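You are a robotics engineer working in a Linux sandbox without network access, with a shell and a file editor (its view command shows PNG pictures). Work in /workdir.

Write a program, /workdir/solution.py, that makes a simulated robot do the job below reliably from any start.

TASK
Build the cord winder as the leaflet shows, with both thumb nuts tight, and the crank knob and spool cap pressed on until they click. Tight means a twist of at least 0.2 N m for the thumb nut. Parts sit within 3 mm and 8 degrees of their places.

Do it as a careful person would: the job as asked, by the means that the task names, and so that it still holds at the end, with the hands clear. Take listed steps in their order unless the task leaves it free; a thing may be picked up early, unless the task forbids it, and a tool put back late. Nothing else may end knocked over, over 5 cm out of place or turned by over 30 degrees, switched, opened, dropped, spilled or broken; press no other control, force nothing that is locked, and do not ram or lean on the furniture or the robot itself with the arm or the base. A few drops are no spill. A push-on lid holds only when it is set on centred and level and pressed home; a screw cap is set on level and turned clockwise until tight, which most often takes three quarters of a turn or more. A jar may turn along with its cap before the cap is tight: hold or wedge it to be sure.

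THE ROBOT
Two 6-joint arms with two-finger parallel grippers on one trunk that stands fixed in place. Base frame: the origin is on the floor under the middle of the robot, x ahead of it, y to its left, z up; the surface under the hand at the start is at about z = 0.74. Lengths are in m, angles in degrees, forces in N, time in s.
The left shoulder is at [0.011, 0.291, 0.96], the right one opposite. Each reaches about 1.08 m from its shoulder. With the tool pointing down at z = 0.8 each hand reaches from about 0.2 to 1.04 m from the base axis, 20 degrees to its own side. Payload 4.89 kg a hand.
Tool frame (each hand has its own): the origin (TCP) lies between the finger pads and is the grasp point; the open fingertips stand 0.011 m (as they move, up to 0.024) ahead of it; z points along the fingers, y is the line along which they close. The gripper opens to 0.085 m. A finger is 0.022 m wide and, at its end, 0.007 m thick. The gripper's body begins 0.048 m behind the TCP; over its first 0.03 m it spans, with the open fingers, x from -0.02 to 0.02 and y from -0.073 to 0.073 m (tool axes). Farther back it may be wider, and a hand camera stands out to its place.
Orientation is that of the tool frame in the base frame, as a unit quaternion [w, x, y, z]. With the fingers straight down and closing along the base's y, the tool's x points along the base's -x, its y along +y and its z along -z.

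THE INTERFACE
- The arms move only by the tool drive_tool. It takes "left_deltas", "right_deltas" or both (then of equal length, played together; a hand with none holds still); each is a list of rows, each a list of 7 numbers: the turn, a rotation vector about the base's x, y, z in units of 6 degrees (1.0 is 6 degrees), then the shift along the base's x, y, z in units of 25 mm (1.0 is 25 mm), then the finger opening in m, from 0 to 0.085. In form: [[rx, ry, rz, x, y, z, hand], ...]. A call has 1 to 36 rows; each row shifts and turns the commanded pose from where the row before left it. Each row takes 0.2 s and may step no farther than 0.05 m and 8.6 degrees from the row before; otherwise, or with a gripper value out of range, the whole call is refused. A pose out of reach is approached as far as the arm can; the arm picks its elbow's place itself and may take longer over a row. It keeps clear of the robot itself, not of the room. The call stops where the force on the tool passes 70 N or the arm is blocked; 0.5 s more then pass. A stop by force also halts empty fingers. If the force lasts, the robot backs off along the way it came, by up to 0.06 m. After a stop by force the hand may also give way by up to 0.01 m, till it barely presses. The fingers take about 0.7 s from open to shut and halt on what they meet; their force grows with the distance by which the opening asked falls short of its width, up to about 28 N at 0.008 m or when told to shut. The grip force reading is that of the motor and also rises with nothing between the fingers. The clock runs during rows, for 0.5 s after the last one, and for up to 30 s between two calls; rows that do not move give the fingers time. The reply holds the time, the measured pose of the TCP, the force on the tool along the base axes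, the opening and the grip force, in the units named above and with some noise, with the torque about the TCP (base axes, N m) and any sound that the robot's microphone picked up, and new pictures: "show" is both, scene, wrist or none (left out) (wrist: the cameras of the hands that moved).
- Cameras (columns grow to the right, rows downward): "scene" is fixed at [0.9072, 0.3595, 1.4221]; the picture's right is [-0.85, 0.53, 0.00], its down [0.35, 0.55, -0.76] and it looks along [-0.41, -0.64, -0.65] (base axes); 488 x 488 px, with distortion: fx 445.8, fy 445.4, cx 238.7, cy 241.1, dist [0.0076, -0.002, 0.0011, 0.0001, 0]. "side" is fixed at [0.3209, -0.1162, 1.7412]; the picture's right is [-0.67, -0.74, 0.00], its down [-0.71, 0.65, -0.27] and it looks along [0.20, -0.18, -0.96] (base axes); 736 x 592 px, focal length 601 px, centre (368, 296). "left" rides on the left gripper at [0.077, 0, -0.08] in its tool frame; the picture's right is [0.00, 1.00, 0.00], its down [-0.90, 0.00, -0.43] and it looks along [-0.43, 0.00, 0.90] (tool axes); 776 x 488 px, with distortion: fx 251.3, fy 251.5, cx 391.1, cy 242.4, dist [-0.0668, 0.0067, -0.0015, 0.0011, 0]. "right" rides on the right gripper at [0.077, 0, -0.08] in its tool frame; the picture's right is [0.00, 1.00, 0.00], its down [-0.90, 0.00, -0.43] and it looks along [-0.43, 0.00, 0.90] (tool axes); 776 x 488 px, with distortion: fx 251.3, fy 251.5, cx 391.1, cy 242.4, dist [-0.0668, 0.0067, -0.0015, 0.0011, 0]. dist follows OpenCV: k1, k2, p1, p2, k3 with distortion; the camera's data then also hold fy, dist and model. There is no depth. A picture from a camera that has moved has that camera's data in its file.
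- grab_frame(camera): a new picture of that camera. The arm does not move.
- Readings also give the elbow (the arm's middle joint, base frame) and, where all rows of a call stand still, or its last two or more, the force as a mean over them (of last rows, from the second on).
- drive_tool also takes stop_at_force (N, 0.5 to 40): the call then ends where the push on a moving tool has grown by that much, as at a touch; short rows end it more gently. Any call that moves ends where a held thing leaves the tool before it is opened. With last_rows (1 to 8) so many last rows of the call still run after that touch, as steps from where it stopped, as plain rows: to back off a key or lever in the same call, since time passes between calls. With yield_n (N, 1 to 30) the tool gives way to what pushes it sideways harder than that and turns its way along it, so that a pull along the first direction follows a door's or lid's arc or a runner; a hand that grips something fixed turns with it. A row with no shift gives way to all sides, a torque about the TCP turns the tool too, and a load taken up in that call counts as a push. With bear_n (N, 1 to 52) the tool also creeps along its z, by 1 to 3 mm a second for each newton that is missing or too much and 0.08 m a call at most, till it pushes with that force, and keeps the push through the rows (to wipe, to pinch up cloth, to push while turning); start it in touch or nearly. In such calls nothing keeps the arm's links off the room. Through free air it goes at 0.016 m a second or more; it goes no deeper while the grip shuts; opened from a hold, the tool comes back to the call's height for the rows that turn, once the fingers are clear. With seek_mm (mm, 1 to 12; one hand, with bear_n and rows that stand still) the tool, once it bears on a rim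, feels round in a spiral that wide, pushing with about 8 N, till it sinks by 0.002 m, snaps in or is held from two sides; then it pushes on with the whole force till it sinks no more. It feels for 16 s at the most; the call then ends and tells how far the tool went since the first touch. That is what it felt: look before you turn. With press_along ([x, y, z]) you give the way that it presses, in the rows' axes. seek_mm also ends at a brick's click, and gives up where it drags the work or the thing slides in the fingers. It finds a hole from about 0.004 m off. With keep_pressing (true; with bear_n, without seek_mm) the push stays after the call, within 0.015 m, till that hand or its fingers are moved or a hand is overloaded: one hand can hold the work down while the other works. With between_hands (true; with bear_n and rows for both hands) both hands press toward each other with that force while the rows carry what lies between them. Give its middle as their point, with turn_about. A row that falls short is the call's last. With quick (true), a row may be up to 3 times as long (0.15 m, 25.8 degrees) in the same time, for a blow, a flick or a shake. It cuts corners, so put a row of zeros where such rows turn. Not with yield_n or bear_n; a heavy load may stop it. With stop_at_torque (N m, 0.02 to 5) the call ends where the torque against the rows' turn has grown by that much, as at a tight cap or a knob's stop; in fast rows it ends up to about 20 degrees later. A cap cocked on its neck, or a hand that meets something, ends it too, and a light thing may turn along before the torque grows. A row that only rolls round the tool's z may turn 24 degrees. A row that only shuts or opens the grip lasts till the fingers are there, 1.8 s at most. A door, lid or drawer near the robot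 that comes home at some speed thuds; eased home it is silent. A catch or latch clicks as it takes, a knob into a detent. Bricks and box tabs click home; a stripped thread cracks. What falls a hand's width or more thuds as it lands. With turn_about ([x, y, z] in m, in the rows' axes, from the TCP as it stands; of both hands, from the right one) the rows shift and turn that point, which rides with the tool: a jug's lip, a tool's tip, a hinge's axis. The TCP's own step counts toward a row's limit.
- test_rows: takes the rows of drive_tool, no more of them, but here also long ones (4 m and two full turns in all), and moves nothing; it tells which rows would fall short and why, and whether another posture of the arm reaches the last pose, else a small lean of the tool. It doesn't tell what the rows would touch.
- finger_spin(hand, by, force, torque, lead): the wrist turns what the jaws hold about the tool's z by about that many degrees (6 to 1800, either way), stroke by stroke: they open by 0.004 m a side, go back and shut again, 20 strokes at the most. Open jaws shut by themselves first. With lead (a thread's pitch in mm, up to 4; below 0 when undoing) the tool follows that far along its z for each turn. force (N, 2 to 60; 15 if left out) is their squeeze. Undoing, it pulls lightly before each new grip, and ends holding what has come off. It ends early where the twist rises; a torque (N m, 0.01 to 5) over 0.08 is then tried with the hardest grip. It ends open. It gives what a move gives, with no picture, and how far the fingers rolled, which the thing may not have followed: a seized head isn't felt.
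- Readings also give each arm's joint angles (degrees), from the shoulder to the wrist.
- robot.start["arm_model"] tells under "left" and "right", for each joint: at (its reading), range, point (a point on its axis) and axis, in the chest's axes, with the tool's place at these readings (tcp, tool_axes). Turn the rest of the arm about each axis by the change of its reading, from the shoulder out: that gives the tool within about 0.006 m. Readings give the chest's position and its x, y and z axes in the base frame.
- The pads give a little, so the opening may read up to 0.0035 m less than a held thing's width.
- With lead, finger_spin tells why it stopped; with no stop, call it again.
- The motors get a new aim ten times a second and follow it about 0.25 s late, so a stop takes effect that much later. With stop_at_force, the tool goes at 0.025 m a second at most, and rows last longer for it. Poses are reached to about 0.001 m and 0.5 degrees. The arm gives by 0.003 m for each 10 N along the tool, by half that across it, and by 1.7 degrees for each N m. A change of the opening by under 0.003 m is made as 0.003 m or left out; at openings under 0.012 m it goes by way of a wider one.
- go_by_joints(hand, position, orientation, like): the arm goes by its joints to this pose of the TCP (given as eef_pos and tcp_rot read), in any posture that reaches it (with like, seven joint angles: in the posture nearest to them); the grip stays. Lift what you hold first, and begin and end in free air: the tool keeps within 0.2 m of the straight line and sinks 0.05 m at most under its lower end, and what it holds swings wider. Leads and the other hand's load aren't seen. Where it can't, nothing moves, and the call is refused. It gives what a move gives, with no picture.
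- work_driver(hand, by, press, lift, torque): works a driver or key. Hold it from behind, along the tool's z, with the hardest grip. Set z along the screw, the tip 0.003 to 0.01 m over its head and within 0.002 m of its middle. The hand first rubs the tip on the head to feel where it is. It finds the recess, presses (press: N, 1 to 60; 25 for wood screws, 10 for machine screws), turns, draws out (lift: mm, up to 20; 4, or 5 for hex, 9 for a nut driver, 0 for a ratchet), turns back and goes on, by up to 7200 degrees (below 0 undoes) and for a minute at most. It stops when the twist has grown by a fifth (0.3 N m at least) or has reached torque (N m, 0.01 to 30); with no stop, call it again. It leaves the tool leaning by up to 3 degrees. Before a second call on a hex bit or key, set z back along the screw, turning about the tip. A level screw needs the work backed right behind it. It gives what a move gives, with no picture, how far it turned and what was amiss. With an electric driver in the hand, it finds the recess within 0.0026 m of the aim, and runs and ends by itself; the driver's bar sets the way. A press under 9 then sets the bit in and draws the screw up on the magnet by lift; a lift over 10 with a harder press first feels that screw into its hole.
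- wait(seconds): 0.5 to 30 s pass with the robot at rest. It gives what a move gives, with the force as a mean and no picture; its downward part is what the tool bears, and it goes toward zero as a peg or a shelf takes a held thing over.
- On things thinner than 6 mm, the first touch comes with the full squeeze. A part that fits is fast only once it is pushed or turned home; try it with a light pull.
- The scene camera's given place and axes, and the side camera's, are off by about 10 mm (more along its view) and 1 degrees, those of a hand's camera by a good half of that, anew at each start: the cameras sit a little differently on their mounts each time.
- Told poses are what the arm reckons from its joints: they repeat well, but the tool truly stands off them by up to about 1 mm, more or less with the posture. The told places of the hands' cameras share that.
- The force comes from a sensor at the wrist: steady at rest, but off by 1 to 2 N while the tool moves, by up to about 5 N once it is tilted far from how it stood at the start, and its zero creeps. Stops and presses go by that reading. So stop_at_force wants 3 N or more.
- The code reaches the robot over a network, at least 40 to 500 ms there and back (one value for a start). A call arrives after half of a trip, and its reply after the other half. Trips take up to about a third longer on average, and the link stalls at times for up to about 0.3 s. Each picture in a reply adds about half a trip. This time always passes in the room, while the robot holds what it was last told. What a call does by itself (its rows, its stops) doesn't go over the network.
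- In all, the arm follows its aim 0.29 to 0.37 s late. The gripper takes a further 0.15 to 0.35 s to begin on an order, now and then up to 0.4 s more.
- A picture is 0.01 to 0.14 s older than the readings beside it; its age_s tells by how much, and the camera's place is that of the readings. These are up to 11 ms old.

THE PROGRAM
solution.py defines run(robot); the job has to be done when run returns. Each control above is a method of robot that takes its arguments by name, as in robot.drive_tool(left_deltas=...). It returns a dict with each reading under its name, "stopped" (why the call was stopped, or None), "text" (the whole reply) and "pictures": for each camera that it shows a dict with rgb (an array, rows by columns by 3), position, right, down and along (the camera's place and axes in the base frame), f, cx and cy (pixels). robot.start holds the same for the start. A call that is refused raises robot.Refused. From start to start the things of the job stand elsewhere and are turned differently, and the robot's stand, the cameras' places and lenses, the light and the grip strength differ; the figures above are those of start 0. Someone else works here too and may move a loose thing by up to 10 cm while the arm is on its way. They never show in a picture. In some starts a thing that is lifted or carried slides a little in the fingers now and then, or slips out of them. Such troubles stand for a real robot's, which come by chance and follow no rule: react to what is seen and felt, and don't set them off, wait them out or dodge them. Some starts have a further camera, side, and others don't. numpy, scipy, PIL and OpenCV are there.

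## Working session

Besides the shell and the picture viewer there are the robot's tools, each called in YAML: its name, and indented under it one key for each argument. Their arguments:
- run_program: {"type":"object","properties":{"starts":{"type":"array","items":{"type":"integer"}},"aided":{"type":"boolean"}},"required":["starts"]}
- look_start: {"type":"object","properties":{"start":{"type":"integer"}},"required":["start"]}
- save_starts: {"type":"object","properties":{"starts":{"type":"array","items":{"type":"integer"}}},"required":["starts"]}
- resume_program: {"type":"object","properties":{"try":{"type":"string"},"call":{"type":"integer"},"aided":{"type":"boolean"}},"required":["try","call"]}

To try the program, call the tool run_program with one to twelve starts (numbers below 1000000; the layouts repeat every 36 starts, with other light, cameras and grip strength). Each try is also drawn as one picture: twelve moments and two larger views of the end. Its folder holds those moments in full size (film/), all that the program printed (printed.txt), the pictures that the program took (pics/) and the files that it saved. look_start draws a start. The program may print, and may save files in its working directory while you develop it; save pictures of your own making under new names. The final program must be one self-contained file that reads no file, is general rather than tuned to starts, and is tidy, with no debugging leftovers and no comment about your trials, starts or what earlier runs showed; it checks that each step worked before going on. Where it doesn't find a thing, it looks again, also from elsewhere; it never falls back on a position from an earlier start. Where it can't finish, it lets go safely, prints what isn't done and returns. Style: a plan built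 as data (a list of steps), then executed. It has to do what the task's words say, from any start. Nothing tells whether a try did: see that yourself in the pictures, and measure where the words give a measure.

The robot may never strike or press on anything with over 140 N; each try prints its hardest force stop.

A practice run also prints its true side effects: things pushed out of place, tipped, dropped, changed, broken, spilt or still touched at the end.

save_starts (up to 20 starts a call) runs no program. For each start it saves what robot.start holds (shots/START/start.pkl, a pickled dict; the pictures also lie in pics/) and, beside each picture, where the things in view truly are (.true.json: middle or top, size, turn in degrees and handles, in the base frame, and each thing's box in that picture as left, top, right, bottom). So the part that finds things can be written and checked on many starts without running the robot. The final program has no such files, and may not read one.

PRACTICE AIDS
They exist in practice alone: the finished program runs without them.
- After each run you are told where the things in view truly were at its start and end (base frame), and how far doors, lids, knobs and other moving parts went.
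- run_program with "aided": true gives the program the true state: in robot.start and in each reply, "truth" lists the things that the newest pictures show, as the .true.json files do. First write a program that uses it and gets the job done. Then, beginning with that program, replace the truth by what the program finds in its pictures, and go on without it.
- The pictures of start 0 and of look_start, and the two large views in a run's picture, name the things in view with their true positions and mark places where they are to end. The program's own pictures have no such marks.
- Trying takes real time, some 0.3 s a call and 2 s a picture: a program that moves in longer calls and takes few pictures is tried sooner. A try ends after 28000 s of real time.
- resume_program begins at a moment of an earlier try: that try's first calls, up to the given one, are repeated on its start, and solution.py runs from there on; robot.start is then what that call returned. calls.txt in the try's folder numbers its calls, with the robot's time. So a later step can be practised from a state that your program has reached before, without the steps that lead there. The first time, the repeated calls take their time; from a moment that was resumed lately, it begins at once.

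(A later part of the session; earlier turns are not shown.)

```bash
cd /workdir && ls -la . src dev && wc -l src/*.py && cat src/a_*.py
```

```text
.:
total 160
drwxr-xr-x  9 agent agent  4096 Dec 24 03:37 .
drwxr-xr-x 22 root  root   4096 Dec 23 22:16 ..
-rw-r--r--  1 agent agent    39 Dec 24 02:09 .gitignore
drwxr-xr-x  5 agent agent  4096 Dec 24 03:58 bak
-rwxr-xr-x  1 agent agent   363 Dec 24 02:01 build.sh
drwxr-xr-x  2 agent agent  4096 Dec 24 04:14 dev
drwxr-xr-x  2 agent agent  4096 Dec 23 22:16 pics
drwxr-xr-x 45 agent agent  4096 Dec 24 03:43 runs
drwxr-xr-x 38 agent agent  4096 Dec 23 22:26 shots
-rw-r--r--  1 agent agent 77517 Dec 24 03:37 solution.py
drwxr-xr-x  2 agent agent  4096 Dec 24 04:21 src
drwxr-xr-x  3 agent agent  4096 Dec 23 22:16 start0
-rw-r--r--  1 agent agent 31101 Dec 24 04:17 t.png
-rw-r--r--  1 agent agent   511 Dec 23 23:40 truth_tab.py

dev:
total 200
drwxr-xr-x 2 agent agent  4096 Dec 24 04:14 .
drwxr-xr-x 9 agent agent  4096 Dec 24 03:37 ..
-rw-r--r-- 1 agent agent   888 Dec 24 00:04 base.pkl
-rw-r--r-- 1 agent agent   905 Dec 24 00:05 base2.pkl
-rw-r--r-- 1 agent agent  1267 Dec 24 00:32 data.py
-rw-r--r-- 1 agent agent   539 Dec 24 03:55 drops.py
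-rw-r--r-- 1 agent agent  3545 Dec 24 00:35 exp1.py
-rw-r--r-- 1 agent agent  1405 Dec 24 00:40 exp2.py
-rw-r--r-- 1 agent agent  3846 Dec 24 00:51 exp3.py
-rw-r--r-- 1 agent agent   619 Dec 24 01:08 exp4.py
-rw-r--r-- 1 agent agent   847 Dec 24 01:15 exp5.py
-rw-r--r-- 1 agent agent  1874 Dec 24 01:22 exp6.py
-rw-r--r-- 1 agent agent  1271 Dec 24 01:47 exp7.py
-rw-r--r-- 1 agent agent  2804 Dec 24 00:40 exp_common.py
-rw-r--r-- 1 agent agent  2127 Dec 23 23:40 explore1.py
-rw-r--r-- 1 agent agent  2961 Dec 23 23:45 explore2.py
-rw-r--r-- 1 agent agent  2669 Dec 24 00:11 explore3.py
-rw-r--r-- 1 agent agent  1315 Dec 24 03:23 held.py
-rw-r--r-- 1 agent agent   333 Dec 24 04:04 hunt.sh
-rw-r--r-- 1 agent agent   561 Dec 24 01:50 labelled.py
-rw-r--r-- 1 agent agent 29415 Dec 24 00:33 labels.pkl
-rwxr-xr-x 1 agent agent   344 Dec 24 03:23 lg.sh
-rw-r--r-- 1 agent agent   131 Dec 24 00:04 lib.py
-rw-r--r-- 1 agent agent  1680 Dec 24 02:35 logs.py
-rw-r--r-- 1 agent agent  5249 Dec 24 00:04 measure.py
-rw-r--r-- 1 agent agent  3554 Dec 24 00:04 measure2.py
-rw-r--r-- 1 agent agent  1539 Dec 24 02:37 measure_guide.py
-rw-r--r-- 1 agent agent   766 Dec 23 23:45 reach.py
-rw-r--r-- 1 agent agent  1842 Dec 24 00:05 survey.py
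-rw-r--r-- 1 agent agent  1094 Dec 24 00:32 t_calib.py
-rw-r--r-- 1 agent agent  1640 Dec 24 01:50 t_col.py
-rw-r--r-- 1 agent agent  1109 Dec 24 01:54 t_find.py
-rw-r--r-- 1 agent agent  1611 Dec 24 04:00 t_hunt.py
-rw-r--r-- 1 agent agent  4771 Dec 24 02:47 t_plan.py
-rw-r--r-- 1 agent agent  1939 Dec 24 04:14 t_slide.py
-rw-r--r-- 1 agent agent  1170 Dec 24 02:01 t_survey.py
-rw-r--r-- 1 agent agent  4913 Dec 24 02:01 wrap.py
-rw-r--r-- 1 agent agent  2642 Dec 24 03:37 x_drop.py
-rw-r--r-- 1 agent agent   165 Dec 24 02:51 x_stop.py
-rw-r--r-- 1 agent agent  1036 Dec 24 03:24 yaws.py

src:
total 108
drwxr-xr-x 2 agent agent  4096 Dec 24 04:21 .
drwxr-xr-x 9 agent agent  4096 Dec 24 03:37 ..
-rw-r--r-- 1 agent agent 14475 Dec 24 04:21 a_geometry.py
-rw-r--r-- 1 agent agent 13345 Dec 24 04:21 b_vision.py
-rw-r--r-- 1 agent agent 13630 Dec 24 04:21 c_finding.py
-rw-r--r-- 1 agent agent  7051 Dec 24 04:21 d_hand.py
-rw-r--r-- 1 agent agent  8505 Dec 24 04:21 e_planning.py
-rw-r--r-- 1 agent agent 15299 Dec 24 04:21 f_bench.py
-rw-r--r-- 1 agent agent 15193 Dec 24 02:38 g_build.py
  301 src/a_geometry.py
  255 src/b_vision.py
  240 src/c_finding.py
  142 src/d_hand.py
  161 src/e_planning.py
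  287 src/f_bench.py
  303 src/g_build.py
 1689 total
import contextlib
import functools
import re
from typing import NamedTuple

import cv2
import numpy as np
from scipy import ndimage
from scipy.spatial import ConvexHull
from scipy.spatial.transform import Rotation

MM = 0.001
TABLE = 0.74
UP = np.array([0.0, 0.0, 1.0])


# ---------------------------------------------------------------- poses

def pose(place=(0, 0, 0), yaw=0.0, axes=None):
    """A 4x4 pose from a place and either a turn about z (degrees) or a matrix of axes."""
    out = np.eye(4)
    out[:3, :3] = Rotation.from_euler("z", yaw, degrees=True).as_matrix() if axes is None else axes
    out[:3, 3] = place
    return out


def inverse(frame):
    return np.linalg.inv(frame)


def apply(frame, points):
    return np.asarray(points, float) @ frame[:3, :3].T + frame[:3, 3]


def nudged(frame, step):
    """The pose shifted by step[:3] and turned about its own origin by the rotation vector step[3:]."""
    return pose(frame[:3, 3] + step[:3], axes=cv2.Rodrigues(np.asarray(step[3:], float))[0] @ frame[:3, :3])


def yaw_of(frame):
    return float(np.degrees(np.arctan2(frame[1, 0], frame[0, 0])))


def lean_of(frame):
    return float(np.degrees(np.arccos(np.clip(frame[2, 2], -1, 1))))


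def wrap(angle, period=360.0):
    return (angle + period / 2) % period - period / 2


def heading(degrees):
    return np.array([np.cos(np.radians(degrees)), np.sin(np.radians(degrees)), 0.0])


def unit(vectors):
    return vectors / np.maximum(np.linalg.norm(vectors, axis=-1, keepdims=True), 1e-12)


def turn_between(start, end):
    """The rotation vector of the least turn that takes one direction into another."""
    axis = np.cross(start, end)
    return unit(axis) * np.arctan2(np.linalg.norm(axis), start @ end)


def raised(frame, height):
    return pose(height * UP) @ frame


# ---------------------------------------------------------------- shapes (drawn in mm)

def ring(radius, z, x=0.0, y=0.0, sides=36, phase=0.0):
    angles = np.radians(phase) + np.arange(sides) * 2 * np.pi / sides
    return np.c_[x + radius * np.cos(angles), y + radius * np.sin(angles), np.full(sides, float(z))]


def lathe(profile, x=0.0, y=0.0, sides=36):
    """A convex turned solid, as its rings, from (radius, height) pairs."""
    return np.array([ring(radius, z, x, y, sides) for radius, z in profile])


def block(profile, x=0.0, y=0.0):
    """A convex solid of rectangular section from (length, width, height) triples."""
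    corners = np.array([[1, -1], [1, 1], [-1, 1], [-1, -1]]) / 2
    return np.array([np.c_[corners * [length, width] + [x, y], np.full(4, float(z))]
                     for length, width, z in profile])


def teeth(count, root, tip, thick, height):
    """The pointed teeth of a gear, the first along x."""
    outline = np.array([[root - 0.5, -thick / 2], [tip, -0.25], [tip, 0.25], [root - 0.5, thick / 2]])
    tooth = np.array([np.c_[outline, np.full(4, float(z))] for z in (0, height)])
    return [apply(pose(yaw=360 * k / count), tooth) for k in range(count)]


OUTLINE, CREASES, GLINTS = range(3)


class Shape:
    """Convex solids, dull or shiny, and the rims of holes in them, with points sampled along all edges."""

    def __init__(self, solids, holes=(), spacing=1.5, shiny=()):
        self.solids = [np.asarray(solid) * MM for solid in [*solids, *shiny]]
        self.holes = [np.asarray(hole) * MM for hole in holes]
        edges, planes = [], []
        for rings in self.solids:
            after = np.roll(rings, -1, axis=1)
            walls = unit(np.cross(after[:-1] - rings[:-1], rings[1:] - rings[:-1]))
            axis = unit(np.cross(rings[0, 1] - rings[0, 0], rings[0, 2] - rings[0, 1]))
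            lid = np.tile(axis, (1, rings.shape[1], 1))
            faces = np.concatenate([-lid, walls, lid])
            glints = len(planes) >= len(solids)
            edges.append((rings, after, faces[:-1], faces[1:], glints, glints))
            edges.append((rings[:-1], rings[1:], walls, np.roll(walls, 1, axis=1), glints or rings.shape[1] > 8, glints))
            normals = np.vstack([walls.reshape(-1, 3), -axis, axis])
            anchors = np.vstack([rings[:-1].reshape(-1, 3), rings[0, 0], rings[-1, 0]])
            planes.append(np.c_[normals, (normals * anchors).sum(1)])
        for rim in self.holes:
            facing = np.tile(unit(np.cross(rim[1] - rim[0], rim[2] - rim[1])), (len(rim), 1))
            edges.append((rim, np.roll(rim, -1, axis=0), facing, -facing, False, False))
        start, end, first, second = (np.vstack([edge[k].reshape(-1, 3) for edge in edges]) for k in range(4))
        smooth, glints = (np.concatenate([np.full(edge[0].size // 3, edge[k]) for edge in edges]) for k in (4, 5))
        length = np.linalg.norm(end - start, axis=1)
        counts = np.maximum(1, np.round(length / (spacing * MM))).astype(int)
        owner = np.repeat(np.arange(len(counts)), counts)
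        share = np.concatenate([(np.arange(count) + 0.5) / count for count in counts])
        self.points = start[owner] + share[:, None] * (end - start)[owner]
        self.tangents = unit(end - start)[owner]
        self.stretch = (length / counts)[owner]
        self.first, self.second, self.smooth, self.glints = first[owner], second[owner], smooth[owner], glints[owner]
        self.on_rim = owner >= len(counts) - sum(len(rim) for rim in self.holes)
        self.planes = np.vstack(planes).astype(np.float32)
        self.groups = np.cumsum([0] + [len(group) for group in planes[:-1]])
        self.corners = np.vstack([solid.reshape(-1, 3) for solid in self.solids])
        self.middle = (self.corners.min(0) + self.corners.max(0)) / 2
        self.radius = np.linalg.norm(self.corners - self.middle, axis=1).max()

    def skin(self):
        """Points about 3 mm apart on all faces."""
        faces = []
        for rings in self.solids:
            lids = np.broadcast_to(rings.mean(1, keepdims=True), rings.shape)
            mesh = np.concatenate([lids[:1], rings, lids[-1:]])
            mesh = np.concatenate([mesh, mesh[:, :1]], axis=1)
            for band in (mesh[k:k + 2] for k in range(len(mesh) - 1)):
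                splits = [np.ceil(np.linalg.norm(np.diff(band, axis=k), axis=2).max() / (3 * MM)) for k in (0, 1)]
                counts = np.multiply(splits, np.subtract(band.shape[:2], 1)) + 1
                faces.append(ndimage.zoom(band, (*counts / band.shape[:2], 1), order=1, mode="nearest").reshape(-1, 3))
        points = np.vstack(faces)
        return points[np.unique(np.round(points / (2 * MM)), axis=0, return_index=True)[1]]

    def bulk(self):
        """The corners of each solid that is neither a tooth nor a pin, and the centre of their mass."""
        solids = [solid.reshape(-1, 3) for solid in self.solids]
        solids = [solid for solid in solids if ConvexHull(solid).volume > (8 * MM) ** 3]
        return solids, np.average([solid.mean(0) for solid in solids], 0, [ConvexHull(solid).volume for solid in solids])

    def rests(self):
        """The planes on which it lies at rest: outward normal and offset."""
        planes, centre = ConvexHull(self.corners).equations, self.bulk[1]
        feet = centre - (planes @ np.r_[centre, 1])[:, None] * planes[:, :3]
        return planes[(feet @ planes[:, :3].T + planes[:, 3]).max(1) < 0.01 * MM]

    def hides(self, points, eye, grown=-0.15 * MM):
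        """Which points the solids hide from the eye; both are given in the shape's frame."""
        normals, offsets = self.planes[:, :3], self.planes[:, 3] + grown
        room = offsets - points.astype(np.float32) @ normals.T
        slope = (eye - points).astype(np.float32) @ normals.T
        reach = room / np.where(np.abs(slope) < 1e-9, 1e-9, slope)
        enters = np.maximum.reduceat(np.where(slope <= -1e-9, reach, 0), self.groups, axis=1)
        leaves = np.minimum.reduceat(np.where(slope > -1e-9, reach, 1), self.groups, axis=1)
        return (np.maximum(enters, 0) < np.minimum(leaves, 1)).any(1)

    def seen_from(self, eye, detail):
        """The indices of the edge points that show from the eye: outline and rims, then creases, then what is shiny."""
        first = ((eye - self.points) * self.first).sum(1) > 0
        second = ((eye - self.points) * self.second).sum(1) > 0
        shown = np.where(self.on_rim, first, (first ^ second) | ((detail >= CREASES) & first & ~self.smooth))
        index = np.flatnonzero(shown & ((detail >= GLINTS) | ~self.glints))
        return index[~self.hides(self.points[index], eye)]

    def distance(self, points):
        """How far each point lies outside the solids, at the least."""
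        beyond = points.astype(np.float32) @ self.planes[:, :3].T - self.planes[:, 3]
        return np.maximum.reduceat(beyond, self.groups, axis=1).min(1)


def hexagon(flats, z):
    return ring(flats / np.sqrt(3), z, sides=6)


def bore(rim, height=None):
    """The rims of a hole that goes up from the underside, and through if the part's height is given."""
    return [rim[::-1]] + ([] if height is None else [rim + height * UP])


def slab(outline, half_width):
    """A convex outline in the y-z plane, drawn out along x."""
    return np.array([np.c_[np.full(len(outline), x), outline] for x in (-half_width, half_width)])


GEAR_AXES = {"large gear": -47.0, "idler gear": -0.4, "spindle gear": 32.1}
STUDS = (-111.0, 77.0)
TAB = 115.0
CRANK_ARM = 36.0

SHAPES = {
    "base": Shape(
        [block([(268.8, 89.2, 3), (268.8, 89.2, 13.5)]), block([(6, 12, 13.5), (6, 12, 28.5), (4, 10, 30)], TAB)]
        + [lathe([(8, 13.5), (8, 15.3)], x) for x in GEAR_AXES.values()]
        + [lathe([(3.9, 15.3), (3.9, top - 2), (2.5, top)], x, sides=24)
           for x, top in zip(GEAR_AXES.values(), (34.2, 26.6, 34.2))]
        + [lathe([(8.8, 13.5), (8.8, 27)], x) for x in STUDS]
        + [lathe([(3, 27), (3, 47.6), (1.8, 49.1)], x, sides=24) for x in STUDS], spacing=2),
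    "large gear": Shape(
        [lathe([(23.7, 0), (23.7, 10.1)], sides=52), lathe([(8.8, 10.1), (8.8, 22.5)]),
         [hexagon(12, 22.5), hexagon(12, 33.3), hexagon(8.1, 36.5)]] + teeth(26, 23.7, 27.8, 2.2, 10.1),
        bore(ring(4.2, 0, sides=24)), 2),
    "idler gear": Shape(
        [lathe([(17.7, 0), (17.7, 10)], sides=40)] + teeth(20, 17.7, 21.8, 2.0, 10), bore(ring(4.2, 0, sides=24), 10), 2),
    "spindle gear": Shape(
        [lathe([(9.6, 0), (9.6, 10)]), lathe([(8, 10), (8, 22.5)]),
         [hexagon(10, 22.5), hexagon(10, 61.6), hexagon(6, 64.3)],
         lathe([(3, 64.3), (3, 74), (2, 75.5)], sides=24)] + teeth(12, 9.6, 13.8, 1.6, 10),
        bore(ring(4.2, 0, sides=24)), 2),
    "bridge": Shape(
        [block([(215.9, 31.7, 0), (215.9, 31.7, 10)])],
        [rim for radius, x in ((3.5, -94), (9.7, -30), (8.7, 49.1), (3.5, 94)) for rim in bore(ring(radius, 0, x), 10)], 2),
    "thumb nut": Shape(
        [lathe([(12.7, 4), (12.7, 14), (12.1, 15.1)]), lathe([(8, 0), (8, 4)])], bore(ring(3.1, 0, sides=24), 15.1)),
    "crank": Shape(
        [lathe([(11.9, 0), (11.9, 14.1)]), lathe([(8.9, 0), (8.9, 14.1)], CRANK_ARM),
         block([(22, 13.9, 1.4), (22, 13.9, 11.5)], 20), lathe([(3, 14.1), (3, 28.7), (1.8, 30.2)], CRANK_ARM, sides=24)],
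        bore(hexagon(14.4, 0), 14.1)),
    "crank knob": Shape([lathe([(9.3, 0), (9.3, 24.1), (6.1, 28.2)])], bore(ring(3.2, 0, sides=24))),
    "spool": Shape(
        [lathe([(22.9, 0), (22.9, 3.1)], sides=48), lathe([(10.9, 3.1), (10.9, 37.1)]),
         lathe([(22.9, 37.1), (22.9, 40.2)], sides=48)], bore(hexagon(12.3, 0), 40.2)),
    "spool cap": Shape([lathe([(11.85, 0), (11.85, 11.8), (9.1, 15.1)])], bore(ring(3.2, 0, sides=24))),
    "cord guide": Shape(
        [block([(17.7, 23.7, 0), (17.7, 23.7, 22.6)])], bore(block([(7, 13, 0)])[0]), spacing=1,
        shiny=[lathe([(2, 22.6), (2, 37)], sides=8), slab(ring(7.8, 0, y=43.9, sides=12)[:, :2], 1.4)]),
    "leaflet": Shape([slab([(-96, 0), (95, 0), (58, 265), (55, 265)], 210)], spacing=6),
}


def fingertip(opening):
    """How far the fingertips stand ahead of the tool's origin; they swing on an arc."""
    return 0.0238 - 0.057 + np.sqrt(0.057 ** 2 - (opening / 2 - 0.006) ** 2)


@functools.cache
def gripper(opening_mm):
    """The gripper with its camera, in the tool frame."""
    half, tip = opening_mm / 2, fingertip(opening_mm * MM) / MM
    finger = [([(half, tip - 37.5), (half + 7.5, tip - 37.5), (half + 7.5, tip), (half, tip)], 11),
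              ([(half + 7.5, tip - 38), (half + 15, tip - 38), (half + 15, tip - 5), (half + 7.5, tip - 5)], 8),
              ([(1, -88), (max(half + 38, 73), tip - 101), (half + 38, tip - 46), (half + 15, tip - 38),
                (half + 1, tip - 38)], 17)]
    solids = [apply(pose(yaw=turn), slab(outline, width)) for outline, width in finger for turn in (0, 180)]
    solids += [block([(40, 90, -100), (40, 90, -80), (40, 50, -50)]), lathe([(42, -290), (42, -100)], sides=12),
               block([(28, 40, -127), (28, 40, -85)], -44), block([(40, 30, -122), (40, 30, -86)], 87)]
    return Shape(solids, spacing=6)


LOST, ROUGHLY, CLOSELY = range(3)


class Thing:
    """Something on the table, in the hand or on the winder, its pose, and how well that is known."""

    def __init__(self, kind, frame):
        self.kind, self.frame, self.shape, self.known = kind, frame, SHAPES[kind], ROUGHLY

    @property
    def middle(self):
        return apply(self.frame, self.shape.middle)

    @property
    def centre(self):
        return apply(self.frame, self.shape.bulk[1])

    def turned(self, turn):
        """Its like, turned about its centre by a rotation vector."""
        return Thing(self.kind, nudged(pose(self.centre), np.r_[0, 0, 0, turn]) @ pose(-self.centre) @ self.frame)

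    def settled(self):
        """Its like, at rest on the table in the nearest pose in which it can rest."""
        downs = self.shape.rests[:, :3] @ self.frame[:3, :3].T
        like = self.turned(turn_between(downs[downs[:, 2].argmin()], -UP))
        return Thing(self.kind, raised(like.frame, TABLE - apply(like.frame, self.shape.corners)[:, 2].min()))

    def at_rest(self, tolerance=2 * MM):
        return np.linalg.norm(apply(self.frame - self.settled().frame, self.shape.corners), axis=1).max() < tolerance

    def stands(self):
        """Whether it is known to stand upright on the table."""
        return self.known != LOST and lean_of(self.frame) < 0.5 and abs(self.frame[2, 3] - TABLE) < 0.5 * MM
```

```bash
cd /workdir && cat src/b_*.py
```

```text
# ---------------------------------------------------------------- pictures

CAMERA_IN_TOOL = pose((0.0765, 0, -0.0802), axes=np.array([[0, -0.9026, -0.4305], [1, 0, 0], [0, -0.4305, 0.9026]]))
MOUNT_SPREAD = np.r_[[6 * MM] * 3, [np.radians(0.7)] * 3]
WOOD = (4.85, 0.23, 0.35)
PAINTS = {
    "wood": ((0, 0, 0), (0.35, 0.035, 0.055)),
    "green": ((-0.5, -0.45, -0.11), (0.35, 0.11, 0.07)),
    "white": ((0.2, -0.165, -0.27), (0.35, 0.05, 0.06)),
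    "grey": ((-0.35, -0.13, -0.24), (0.27, 0.06, 0.08)),
    "black": ((-1.2, -0.07, -0.16), (0.3, 0.08, 0.15)),
    "yellow": ((-0.3, 0.06, 0.8), (0.45, 0.08, 0.3)),
    "orange": ((-0.7, 0.48, 0.55), (0.35, 0.1, 0.3)),
    "red": ((-0.8, 0.85, -0.02), (0.35, 0.18, 0.15)),
    "blue": ((-0.55, -0.57, -0.85), (0.4, 0.16, 0.14)),
}


def spread(shift_mm=(0, 0, 0), turn_degrees=(0, 0, 0)):
    return np.r_[np.multiply(shift_mm, MM), np.radians(turn_degrees)]


ON_TABLE = spread((10, 10, 0), (0, 0, 15))
NEAR_BY = spread((2, 2, 0), (0, 0, 3))
ANYHOW = spread((6, 6, 6), (12, 12, 12))
NARROW, WIDE = (2, 1.5), (6, 4, 2.5, 1.5)


class Mount:
    """How a hand's camera sits off its told place, as a step in the camera's own frame."""

    def __init__(self):
        self.step = np.zeros(6)
        self.doubt = 8 * MM


class View:
    """A picture of a hand's camera, with the geometry to look things up in it."""

    def __init__(self, picture, mount, opening):
        self.image = cv2.GaussianBlur(picture["rgb"].astype(np.float32), (0, 0), 0.6)
        self.matrix = np.array([[picture["f"], 0, picture["cx"]],
                                [0, picture.get("fy", picture["f"]), picture["cy"]], [0, 0, 1]])
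        self.distortion = np.array(picture.get("dist", np.zeros(5)), float)
        left, _, right = np.linalg.svd(np.c_[picture["right"], picture["down"], picture["along"]])
        self.told = pose(picture["position"], axes=left @ right)
        self.tool = self.told @ inverse(CAMERA_IN_TOOL)
        self.mount, self.gripper = mount, gripper(round(opening / MM))

    @property
    def camera(self):
        return self.told @ nudged(np.eye(4), self.mount.step)

    def project(self, points):
        """Pixels of points; what lies far outside the lens's field lands outside the picture."""
        local = apply(inverse(self.camera), points)
        x, y = (local[..., k] / np.maximum(local[..., 2], 1e-3) for k in (0, 1))
        k1, k2, p1, p2, k3 = self.distortion
        square = np.minimum(x * x + y * y, 5.0)
        radial = 1 + square * (k1 + square * (k2 + square * k3))
        x, y = np.clip(x, -3, 3), np.clip(y, -3, 3)
        bent = np.stack([x * radial + 2 * p1 * x * y + p2 * (square + 2 * x * x),
                         y * radial + 2 * p2 * x * y + p1 * (square + 2 * y * y)], axis=-1)
        return bent * np.diag(self.matrix)[:2] + self.matrix[:2, 2]

    def on_plane(self, pixels, height):
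        """Where the rays through these pixels meet a level plane."""
        flat = cv2.undistortPointsIter(np.asarray(pixels, float).reshape(-1, 1, 2), self.matrix, self.distortion,
                                       None, None, (cv2.TERM_CRITERIA_COUNT, 20, 0))[:, 0]
        camera = self.camera
        rays = np.c_[flat, np.ones(len(flat))] @ camera[:3, :3].T
        return camera[:3, 3] + rays * ((height - camera[2, 3]) / np.minimum(rays[:, 2:], -0.05))

    def shows(self, points, blockers=(), border=6):
        """Which points lie in the picture and behind neither the fingers nor the blockers."""
        pixels = self.project(points)
        shown = ((pixels > border) & (pixels < np.array(self.image.shape[1::-1]) - border)).all(1)
        eye = self.camera[:3, 3]
        covers = [(self.gripper, self.tool, self.mount.doubt)] + [(thing.shape, thing.frame, MM) for thing in blockers]
        for shape, frame, margin in covers:
            back = inverse(frame)
            local, local_eye = apply(back, points), apply(back, eye)
            aside = np.linalg.norm(np.cross(unit(local - local_eye), shape.middle - local_eye), axis=1)
            index = np.flatnonzero(shown & (aside < shape.radius + margin))
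            if len(index):
                near_eye = local[index] + 0.8 * (local_eye - local[index])
                shown[index] = ~shape.hides(local[index], near_eye if shape is self.gripper else local_eye, margin)
        return shown

    def tone(self):
        """Each pixel's brightness, red over green and green over blue, as logarithms and relative to the table."""
        tone = cv2.transform(np.log(self.image + 4), np.array([[1 / 3, 1 / 3, 1 / 3], [1, -1, 0], [0, 1, -1]]))
        some, table = tone[::6, ::6].reshape(-1, 3), np.array(WOOD)
        for window in (0.15, 0.1, 0.06):
            alike = (np.linalg.norm(some[:, 1:] - table[1:], axis=1) < window) & (some[:, 0] > table[0] - 0.6)
            table = np.median(some[alike], axis=0) if alike.sum() > 50 else table
        return tone - table.astype(np.float32)

    def painted(self, paint):
        """How likely each pixel shows this paint, and not the table or some other one."""
        own, table = (cv2.transform(cv2.transform(self.tone, np.c_[np.eye(3), np.negative(middle)]) ** 2,
                                    np.power([scatter], -2.0)) for middle, scatter in (PAINTS[paint], PAINTS["wood"]))
        rival = 10 if paint == "wood" else np.minimum(table + 3, 10)
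        return 1 / (1 + np.exp(np.minimum((own - rival) / 2, 30)))

    def clear(self, blockers=()):
        """A mask of the pixels in which neither the fingers nor the blockers hide the table."""
        height, width = self.image.shape[:2]
        pixels = np.stack(np.meshgrid(np.arange(3.5, width, 8), np.arange(3.5, height, 8)), axis=-1)
        shown = self.shows(self.on_plane(pixels, TABLE), blockers).reshape(pixels.shape[:2])
        return cv2.resize(shown.astype(np.float32), (width, height))

    def sample(self, pixels, layer=None, method=cv2.INTER_LINEAR):
        pixels = np.asarray(pixels, np.float32)
        return cv2.remap(self.image if layer is None else layer, pixels[..., 0], pixels[..., 1], method,
                         borderMode=cv2.BORDER_REPLICATE)


class Edges:
    """A thing's edges as one view should show them, matched with the nearest edges in the picture."""

    def __init__(self, view, thing, blockers=(), detail=CREASES):
        shape, frame = thing.shape, thing.frame
        index = shape.seen_from(apply(inverse(frame), view.camera[:3, 3]), detail)
        points = apply(frame, shape.points[index])
        shown = view.shows(points, [other for other in blockers if other is not thing])
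        self.view, self.points, index = view, points[shown], index[shown]
        self.share = shown.sum() / max(len(shown), 1)
        self.pixels = view.project(self.points)
        along = (view.project(self.points + 1e-4 * shape.tangents[index] @ frame[:3, :3].T) - self.pixels) / 1e-4
        self.length = np.linalg.norm(along, axis=1) * shape.stretch[index]
        self.along = unit(along)
        self.across = self.along[:, ::-1] * [1, -1]

    def match(self, reach):
        """Finds each point's gap (pixels) to an edge within reach, and how clear that edge is (0 to 1)."""
        steps = np.arange(-reach - 1, reach + 1.01, 0.25)
        lines = self.pixels[:, None] + steps[:, None] * self.across[:, None]
        profile = np.mean([self.view.sample(lines + shift * self.along[:, None], method=cv2.INTER_CUBIC)
                           for shift in (-0.8, 0, 0.8)], axis=0)
        slope = np.linalg.norm(profile[:, 4:] - profile[:, :-4], axis=2)
        before, here, after = slope[:, :-2], slope[:, 1:-1], slope[:, 2:]
        merit = (here >= np.maximum(before, after)) * here * np.exp(-0.5 * (steps[3:-3] / reach) ** 2)
        best = np.arange(len(merit)), merit.argmax(1)
        before, here, after = before[best], here[best], after[best]
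        vertex = np.clip(0.5 * (before - after) / np.minimum(before - 2 * here + after, -1e-6), -1, 1)
        self.gap = steps[3:-3][best[1]] + 0.25 * vertex
        self.clarity = (merit[best] > 0) * here ** 2 / (here ** 2 + 12.0 ** 2)
        return self

    def slopes(self, frame):
        """How the points move across their edges (pixels) with a small step of the thing in this frame."""
        pull = np.stack([((self.view.project(self.points + 1e-4 * axis) - self.pixels) * self.across).sum(1) / 1e-4
                         for axis in np.eye(3)], axis=1)
        return np.c_[pull @ frame[:3, :3], np.cross(self.points - frame[:3, 3], pull) @ frame[:3, :3]]


def matched(views, thing, reach, blockers, detail=None):
    """A thing's edges in each view. Creases lie close together, so unless told only a short reach matches them."""
    detail = detail if detail is not None else CREASES if reach < 3 else OUTLINE
    found = [Edges(view, thing, blockers, detail) for view in views]
    return [edges.match(reach) for edges in found if len(edges.points) >= 8]


def robust_step(slopes, matches, reach, offset, spreads):
    """The step that closes most gaps, drawn towards the starting guess, from which it stands off by offset."""
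    gaps = np.concatenate([edges.gap for edges in matches])
    trust = np.concatenate([edges.clarity * np.minimum(edges.length, 3) for edges in matches])
    scaled = slopes * spreads
    drawn = offset / np.where(spreads > 0, spreads, np.inf)
    step = np.zeros(len(spreads))
    for scale in np.geomspace(1.5, 0.4, 6) * reach:
        weights = trust / (1 + ((gaps - scaled @ step) / scale) ** 2) ** 2
        step = np.linalg.solve(scaled.T @ (scaled * weights[:, None]) + np.eye(len(step)),
                               scaled.T @ (weights * gaps) - drawn)
    return step * spreads


def fit(thing, views, blockers, spreads=ON_TABLE, reaches=NARROW, riders=()):
    """Moves a thing, together with its riders, onto their edges in the pictures."""
    starts, about, total = {each: each.frame for each in (thing, *riders)}, pose(thing.middle), np.zeros(6)
    for reach in reaches:
        matches = [edges for each in starts for edges in matched(views, each, reach, blockers)]
        if not matches:
            return
        moved = about @ pose(total[:3])
        total += robust_step(np.vstack([edges.slopes(moved) for edges in matches]), matches, reach, total, spreads)
        for each, start in starts.items():
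            each.frame = about @ nudged(np.eye(4), total) @ inverse(about) @ start


def borne_out(thing, views, blockers, detail):
    """The length (pixels) of a thing's edges that the pictures bear out, and the length that they should show."""
    matches = matched(views, thing, 2, blockers, detail)
    return np.array([sum((edges.length * edges.clarity / (1 + (edges.gap / 0.9) ** 4)).sum() for edges in matches),
                     sum(edges.length.sum() for edges in matches)])


def agreement(thing, views, blockers=(), detail=OUTLINE, riders=()):
    """The share of the edges of a thing and its riders that the pictures bear out."""
    borne, total = sum(borne_out(each, views, blockers, detail) for each in (thing, *riders))
    return borne / max(total, 30)


def try_out(thing, frames, views, blockers, spreads=NEAR_BY, reaches=NARROW, riders=()):
    """Fits a thing from each of these poses, keeps the fit that the pictures bear out best, and tells how well."""
    seats, outcomes = {each: inverse(thing.frame) @ each.frame for each in (thing, *riders)}, []

    def put(frame):
        for each, seat in seats.items():
            each.frame = frame @ seat

    for frame in frames:
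        put(frame)
        fit(thing, views, blockers, spreads, reaches, riders)
        outcomes.append((agreement(thing, views, blockers, CREASES, riders), thing.frame))
    share, frame = max(outcomes, key=lambda outcome: outcome[0])
    put(frame)
    return share


def spun(frame, turns):
    return [frame @ pose(yaw=turn) for turn in turns]


def shifted(frame, way, lengths_mm):
    return [pose(way * length * MM) @ frame for length in lengths_mm]


def calibrate(things, views, reaches):
    """Fits the cameras' mounts together with the places of things that stand on the table."""
    mounts = list({id(view.mount): view.mount for view in views}.values())
    spreads = np.concatenate([MOUNT_SPREAD] * len(mounts) + [ON_TABLE] * len(things))
    for reach in reaches:
        rows, matches = [], []
        for number, thing in enumerate(things, len(mounts)):
            for edges in matched(views, thing, reach, things):
                row = np.zeros((len(edges.points), len(spreads) // 6, 6))
                row[:, number] = edges.slopes(pose(thing.frame[:3, 3]))
                row[:, mounts.index(edges.view.mount)] = -edges.slopes(edges.view.camera)
                rows.append(row.reshape(len(row), -1))
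                matches.append(edges)
        if not matches:
            return
        offset = np.concatenate([mount.step for mount in mounts] + [np.zeros(6 * len(things))])
        steps = robust_step(np.vstack(rows), matches, reach, offset, spreads).reshape(-1, 6)
        for mount, step in zip(mounts, steps):
            mount.step = mount.step + step
        for thing, step in zip(things, steps[len(mounts):]):
            thing.frame = nudged(thing.frame, step)
    for mount in mounts:
        mount.doubt = 1.5 * MM
```

```bash
cd /workdir && cat src/c_*.py
```

```text
# ---------------------------------------------------------------- finding things

CELL = 4 * MM
PAINT_OF = {"base": "green", "leaflet": "white", "bridge": "white", "large gear": "white", "idler gear": "yellow",
            "thumb nut": "yellow", "spindle gear": "orange", "crank": "black", "spool cap": "black",
            "crank knob": "red", "spool": "blue", "cord guide": "grey"}
COARSE_TURNS = {"base": range(0, 180, 5), "leaflet": range(-130, -49, 5), "bridge": range(0, 180, 4),
                "crank": range(0, 360, 15)}
ROUGH_TURNS = {"cord guide": range(0, 180, 30)}
FINE_TURNS = {"base": (0, 180), "bridge": (0, 180), "large gear": range(0, 180, 2), "idler gear": range(0, 18, 2),
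              "spindle gear": range(0, 60, 3), "spool": range(0, 60, 4)}


class Grid:
    """A grid of cells over the table."""

    def __init__(self, corner, counts):
        self.corner, self.counts = np.array(corner), np.array(counts)

    def place(self, cells):
        return self.corner + (np.asarray(cells) + 0.5) * CELL

    def distances(self, spot):
        return np.linalg.norm(self.place(np.moveaxis(np.indices(self.counts), 0, -1)) - spot[:2], axis=2)

    def cells(self, points, split=1):
        """The indices of the cells under these points, in a grid that is split times finer."""
        return tuple(np.clip((points[:, :2] - self.corner) * (split / CELL), 0, self.counts * split - 1).astype(int).T)

    def paint_maps(self, views, paint, heights, blockers=()):
        """For each view and height: how well it sees each cell, and how likely the paint lies in that line of sight."""
        knots = self.place(np.moveaxis(np.indices(self.counts // 4), 0, -1) * 4 + 1.5)
        for view in views:
            layer, weights, paints = np.dstack([view.clear(blockers), view.painted(paint)]), [], []
            for height in heights:
                points = np.dstack([knots, np.full(knots.shape[:2], TABLE + height)])
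                nearness = 0.1 / ((points - view.camera[:3, 3]) ** 2).sum(2)
                maps = cv2.resize(np.dstack([view.project(points), nearness]), tuple(self.counts[::-1]))
                sampled = view.sample(maps[..., :2], layer)
                weights.append(sampled[..., 0] * maps[..., 2])
                paints.append(sampled[..., 1])
            yield np.float32(weights), np.float32(paints)


WORK_AREA = Grid((0.26, -0.9), (240, 340))


@functools.cache
def stencil(kind):
    """Level cuts through a thing: their heights, and weights that count its inside for it and its surround against."""
    shape = SHAPES[kind]
    half = int((np.linalg.norm(shape.corners[:, :2], axis=1).max() + 12 * MM) / CELL)
    cells = (np.moveaxis(np.indices((2 * half + 1,) * 2), 0, -1).reshape(-1, 2) - half) * CELL
    levels = np.arange(1 * MM, 7 * MM if kind == "leaflet" else shape.corners[:, 2].max(), 2 * MM)
    distance = np.array([shape.distance(np.c_[cells, np.full(len(cells), level)]) for level in levels])
    heights, distance = levels[2::4], np.minimum.accumulate(distance[::-1])[::-1][2::4]
    inside, around = distance < 0, (distance > 3 * MM) & (distance < 10 * MM)
    if kind == "leaflet":
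        inside, around = inside & (cells[:, 1] < -60 * MM), around & (cells[:, 1] < -60 * MM)
    kept = inside.sum(1) > 0.1 * inside.sum(1).max()
    weights = inside[kept] / inside[kept].sum() - 0.7 * around[kept] / around[kept].sum()
    return heights[kept], np.float32(weights).reshape(-1, 2 * half + 1, 2 * half + 1)


def candidates(kind, views, blockers, most=5):
    """The poses at which the pictures best show the paint of such a thing in its shape, with their scores."""
    heights, cuts = stencil(kind)
    seen, painted = 0.05, 0
    for weights, paints in WORK_AREA.paint_maps(views, PAINT_OF[kind], heights, blockers):
        seen, painted = seen + weights, painted + weights * paints
    turns, half = COARSE_TURNS.get(kind, [0]), cuts.shape[1] // 2
    scores = np.array([sum(cv2.filter2D(layer, -1, cv2.warpAffine(cut, turning, cut.shape), borderType=0)
                           for layer, cut in zip(painted / seen, cuts))
                       for turning in (cv2.getRotationMatrix2D((half, half), turn, 1) for turn in turns)])
    best, found = scores.max(0), []
    while len(found) < most and best.max() > 0.15:
        row, column = np.unravel_index(best.argmax(), best.shape)
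        frame = pose((*WORK_AREA.place((row, column)), TABLE), turns[scores[:, row, column].argmax()])
        found.append((Thing(kind, frame), float(best[row, column])))
        cv2.circle(best, (int(column), int(row)), max(half - 1, 6), 0, -1)
    return found


def nearest(views, thing, count=4):
    showing = [view for view in views if view.shows(apply(thing.frame, thing.shape.points[::25])).mean() > 0.4]
    return sorted(showing, key=lambda view: np.linalg.norm(view.camera[:3, 3] - thing.middle))[:count]


def overlaps(thing, other):
    return other.shape.distance(apply(inverse(other.frame) @ thing.frame, [(0, 0, 5 * MM)]))[0] < 3 * MM


def find(kind, views, known):
    """The likeliest thing of this kind that stands on the table and is none of the known things, or None."""
    best, best_merit = None, 0.12
    for thing, score in candidates(kind, views, [other for other in known if other.kind == "leaflet"]):
        if score < best_merit or any(overlaps(thing, other) for other in known):
            continue
        near = nearest(views, thing)
        try_out(thing, spun(thing.frame, ROUGH_TURNS.get(kind, [0])), near, known, ON_TABLE, WIDE)
        merit = score * agreement(thing, near, known)
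        if merit > best_merit:
            best, best_merit = thing, merit
    if best and kind in ("base", "bridge"):
        find_turn(best, nearest(views, best), known)
    return best


def find_turn(thing, views, known):
    """Finds which way round a plate lies, or how teeth and flats stand."""
    try_out(thing, spun(thing.frame, FINE_TURNS.get(thing.kind, [0])), views, known, reaches=())


def clutter_map(views, known):
    """The cells of the work area in which no view shows bare table and no known thing stands."""
    bare = np.max([(weights[0] > 0.1) * paints[0] for weights, paints in WORK_AREA.paint_maps(views, "wood", [0])], 0)
    taken = np.zeros(bare.shape, bool)
    for thing in known:
        taken[WORK_AREA.cells(apply(thing.frame, thing.shape.skin))] = True
    strange = ndimage.binary_opening((bare < 0.85) & ~ndimage.binary_dilation(taken, iterations=4), np.ones((3, 3)))
    return strange | ndimage.binary_closing(strange, np.ones((9, 9)))


# ---------------------------------------------------------------- finding a part however it lies

LOOKALIKES = [{"white", "grey"}, {"yellow", "orange"}, {"orange", "red"}]
SAME_BOTH_WAYS_UP = ("bridge", "idler gear", "spool")


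def lookalikes(kind, things):
    pairs = [{PAINT_OF[kind], PAINT_OF[thing.kind]} for thing in things]
    return [thing for thing, pair in zip(things, pairs) if len(pair) == 1 or pair in LOOKALIKES or thing.kind == "leaflet"]


def lumps(kind, views, known, favour, most):
    """Where the pictures show a lump of this kind's paint that is none of the known things, the likeliest first."""
    heights, seen, painted = np.arange(6, 100, 6) * MM, 0, 0
    for weights, paints in WORK_AREA.paint_maps(views, PAINT_OF[kind], heights, lookalikes(kind, known)):
        seen, painted = seen + (weights > 0.05), painted + (weights > 0.05) * paints
    size = min(0.5 * SHAPES[kind].radius, 15 * MM) / CELL
    filled = ndimage.gaussian_filter((painted / np.maximum(seen, 3)) ** 3, (0.7, size, size))
    filled *= 1 - 5 * heights[:, None, None]
    best, found = filled.max(0) * favour, []
    while len(found) < most and best.max() > 0.02:
        row, column = np.unravel_index(best.argmax(), best.shape)
        found.append(np.r_[WORK_AREA.place((row, column)), TABLE + heights[filled[:, row, column].argmax()]])
        cv2.circle(best, (int(column), int(row)), int(SHAPES[kind].radius / CELL + 5), 0, -1)
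    return found


class Cutout:
    """A plane through a spot, square to a view's line of sight. Its cells hold votes for a paint and for edges."""

    def __init__(self, view, kind, spot, leeway, known):
        self.eye, radius = view.camera[:3, 3], SHAPES[kind].radius
        sight, depth, cell = unit(spot - self.eye), np.linalg.norm(spot - self.eye), min(radius / 16, 3 * MM)
        right = unit(np.cross(view.camera[:3, 1], sight))
        frame = pose(self.eye, axes=np.c_[right, np.cross(sight, right), sight])
        self.back, self.scale, self.cell = inverse(frame), depth / cell, cell
        self.half, self.rim = int(1.4 * radius / cell), int(1.8 * leeway / cell) + 1
        span = np.arange(-self.half - self.rim, self.half + self.rim + 1) * cell
        points = apply(frame, np.stack(np.meshgrid(span, span, depth), axis=-1).reshape(-1, 3))
        pixels = view.project(points)
        shown = (view.shows(points, [thing for thing in known if thing.kind != "base"])
                 & view.shows(view.on_plane(pixels, TABLE), lookalikes(kind, known))).reshape(len(span), -1, 1)
        split = np.ceil(self.scale ** -1 * view.matrix[0, 0])
        pixels = cv2.resize(pixels.reshape(len(span), -1, 2), None, fx=split, fy=split)
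        down, across = np.gradient(view.sample(pixels), axis=(0, 1))
        edges = ((across + 1j * down) ** 2).sum(2) / ((across ** 2 + down ** 2).sum(2) + 6 ** 2)
        votes = np.dstack([view.sample(pixels, view.painted(PAINT_OF[kind])) - 0.35, -edges.real, -edges.imag])
        votes = cv2.resize(np.float32(votes * [1, 1.5 * split, 1.5 * split]), shown.shape[:2], interpolation=cv2.INTER_AREA)
        self.votes = cv2.GaussianBlur(votes * shown, (0, 0), 0.7)

    def cells(self, points):
        local = apply(self.back, points)
        return local[:, :2] / local[:, 2:] * self.scale

    def tally(self, thing, places):
        """The votes that a thing at the spot gathers when it is moved to each of the places."""
        shape, (area, edges) = thing.shape, (np.zeros((2 * self.half + 1,) * 2, kind) for kind in (np.uint8, complex))
        for solid in shape.bulk[0]:
            corners = np.int32((self.cells(apply(thing.frame, solid)) + self.half) * 16)
            cv2.fillConvexPoly(area, cv2.convexHull(corners), 1, shift=4)
        index = shape.seen_from(apply(inverse(thing.frame), self.eye), GLINTS)
        starts, ends = (self.cells(apply(thing.frame, shape.points[index] + shape.tangents[index] * along))
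                        for along in (0, shape.stretch[index, None]))
        strokes = (ends - starts) @ (1, 1j)
        columns, rows = np.int32(starts + self.half + 0.5).clip(0, 2 * self.half).T
        np.add.at(edges, (rows, columns), strokes ** 2 / (np.abs(strokes) + 1e-9))
        votes = cv2.matchTemplate(self.votes, np.float32(np.dstack([area, edges.real, edges.imag])), cv2.TM_CCORR)
        columns, rows = np.int32(self.cells(places) + self.rim + 0.5).clip(0, 2 * self.rim).T
        return votes[rows, columns]


def likely_poses(kind, views, spot, known, most=10):
    """Parts of this kind near a spot, each turned differently, that gather the most votes in all views."""
    chance, centre = np.random.default_rng(0), SHAPES[kind].bulk[1]
    trials = [Thing(kind, pose(axes=axes)) for axes in Rotation.random(300, chance).as_matrix()]
    trials += [trial.settled() for trial in trials]
    leeway = 14 * MM + 0.5 * SHAPES[kind].radius
    for scatter in np.radians((12, 6, 3)):
        cutouts = [Cutout(view, kind, spot, leeway, known) for view in views]
        places = spot + np.moveaxis(np.indices((17,) * 3) - 8, 0, -1).reshape(-1, 3) * leeway / 8
        merits, best = {}, []
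        for trial in trials:
            trial.frame = pose(spot, axes=trial.frame[:3, :3]) @ pose(-centre)
            votes = sum(cutout.tally(trial, places) for cutout in cutouts)
            votes[places[:, 2] - spot[2] + apply(trial.frame, trial.shape.corners)[:, 2].min() < TABLE - 3 * MM] = -np.inf
            trial.frame, merits[trial] = pose(places[votes.argmax()] - spot) @ trial.frame, votes.max()
        for trial in sorted(trials, key=merits.get, reverse=True):
            axes = [2] + [0] * (kind in COARSE_TURNS)
            if len(best) < most and all(np.abs(trial.frame - other.frame)[:3, axes].max() > 0.3 for other in best):
                best.append(trial)
        spot, leeway = best[0].centre, 0.6 * leeway
        trials = best + [trial.turned(turn) for trial in best for turn in chance.normal(0, scatter, (20, 3))]
    return best


def find_anyhow(kind, views, spot, known):
    """The part of this kind near a spot that the pictures bear out best, however it lies."""
    def best_of(trials):
        trials += [trial.settled() for trial in trials]
        for trial in trials:
            fit(trial, views, known, spread((6, 6, 0.3), (1, 1, 12)), (6, 4))
            fit(trial, views, known, ANYHOW, (4, 2.5, 1.5, 1.5))
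        return max(trials, key=lambda trial: borne_out(trial, views, known, GLINTS) @ (1 + 0.1 * trial.at_rest(), -0.2))

    best = best_of(likely_poses(kind, views, spot, known))
    quarters = [axis * turn for axis in best.frame.T[:3, :3] for turn in np.radians((90, 180, 270))]
    best = best_of([best] + [best.turned(turn) for turn in quarters])
    if kind in SAME_BOTH_WAYS_UP and lean_of(best.frame) > 90:
        best.frame = best.frame @ pose(2 * best.shape.middle, axes=np.diag([1.0, -1, -1]))
    find_turn(best, views, known)
    fit(best, views, known, ANYHOW, (2, 1.5, 1.5))
    if best.at_rest():
        best = best.settled()
        fit(best, views, known)
    return best
```

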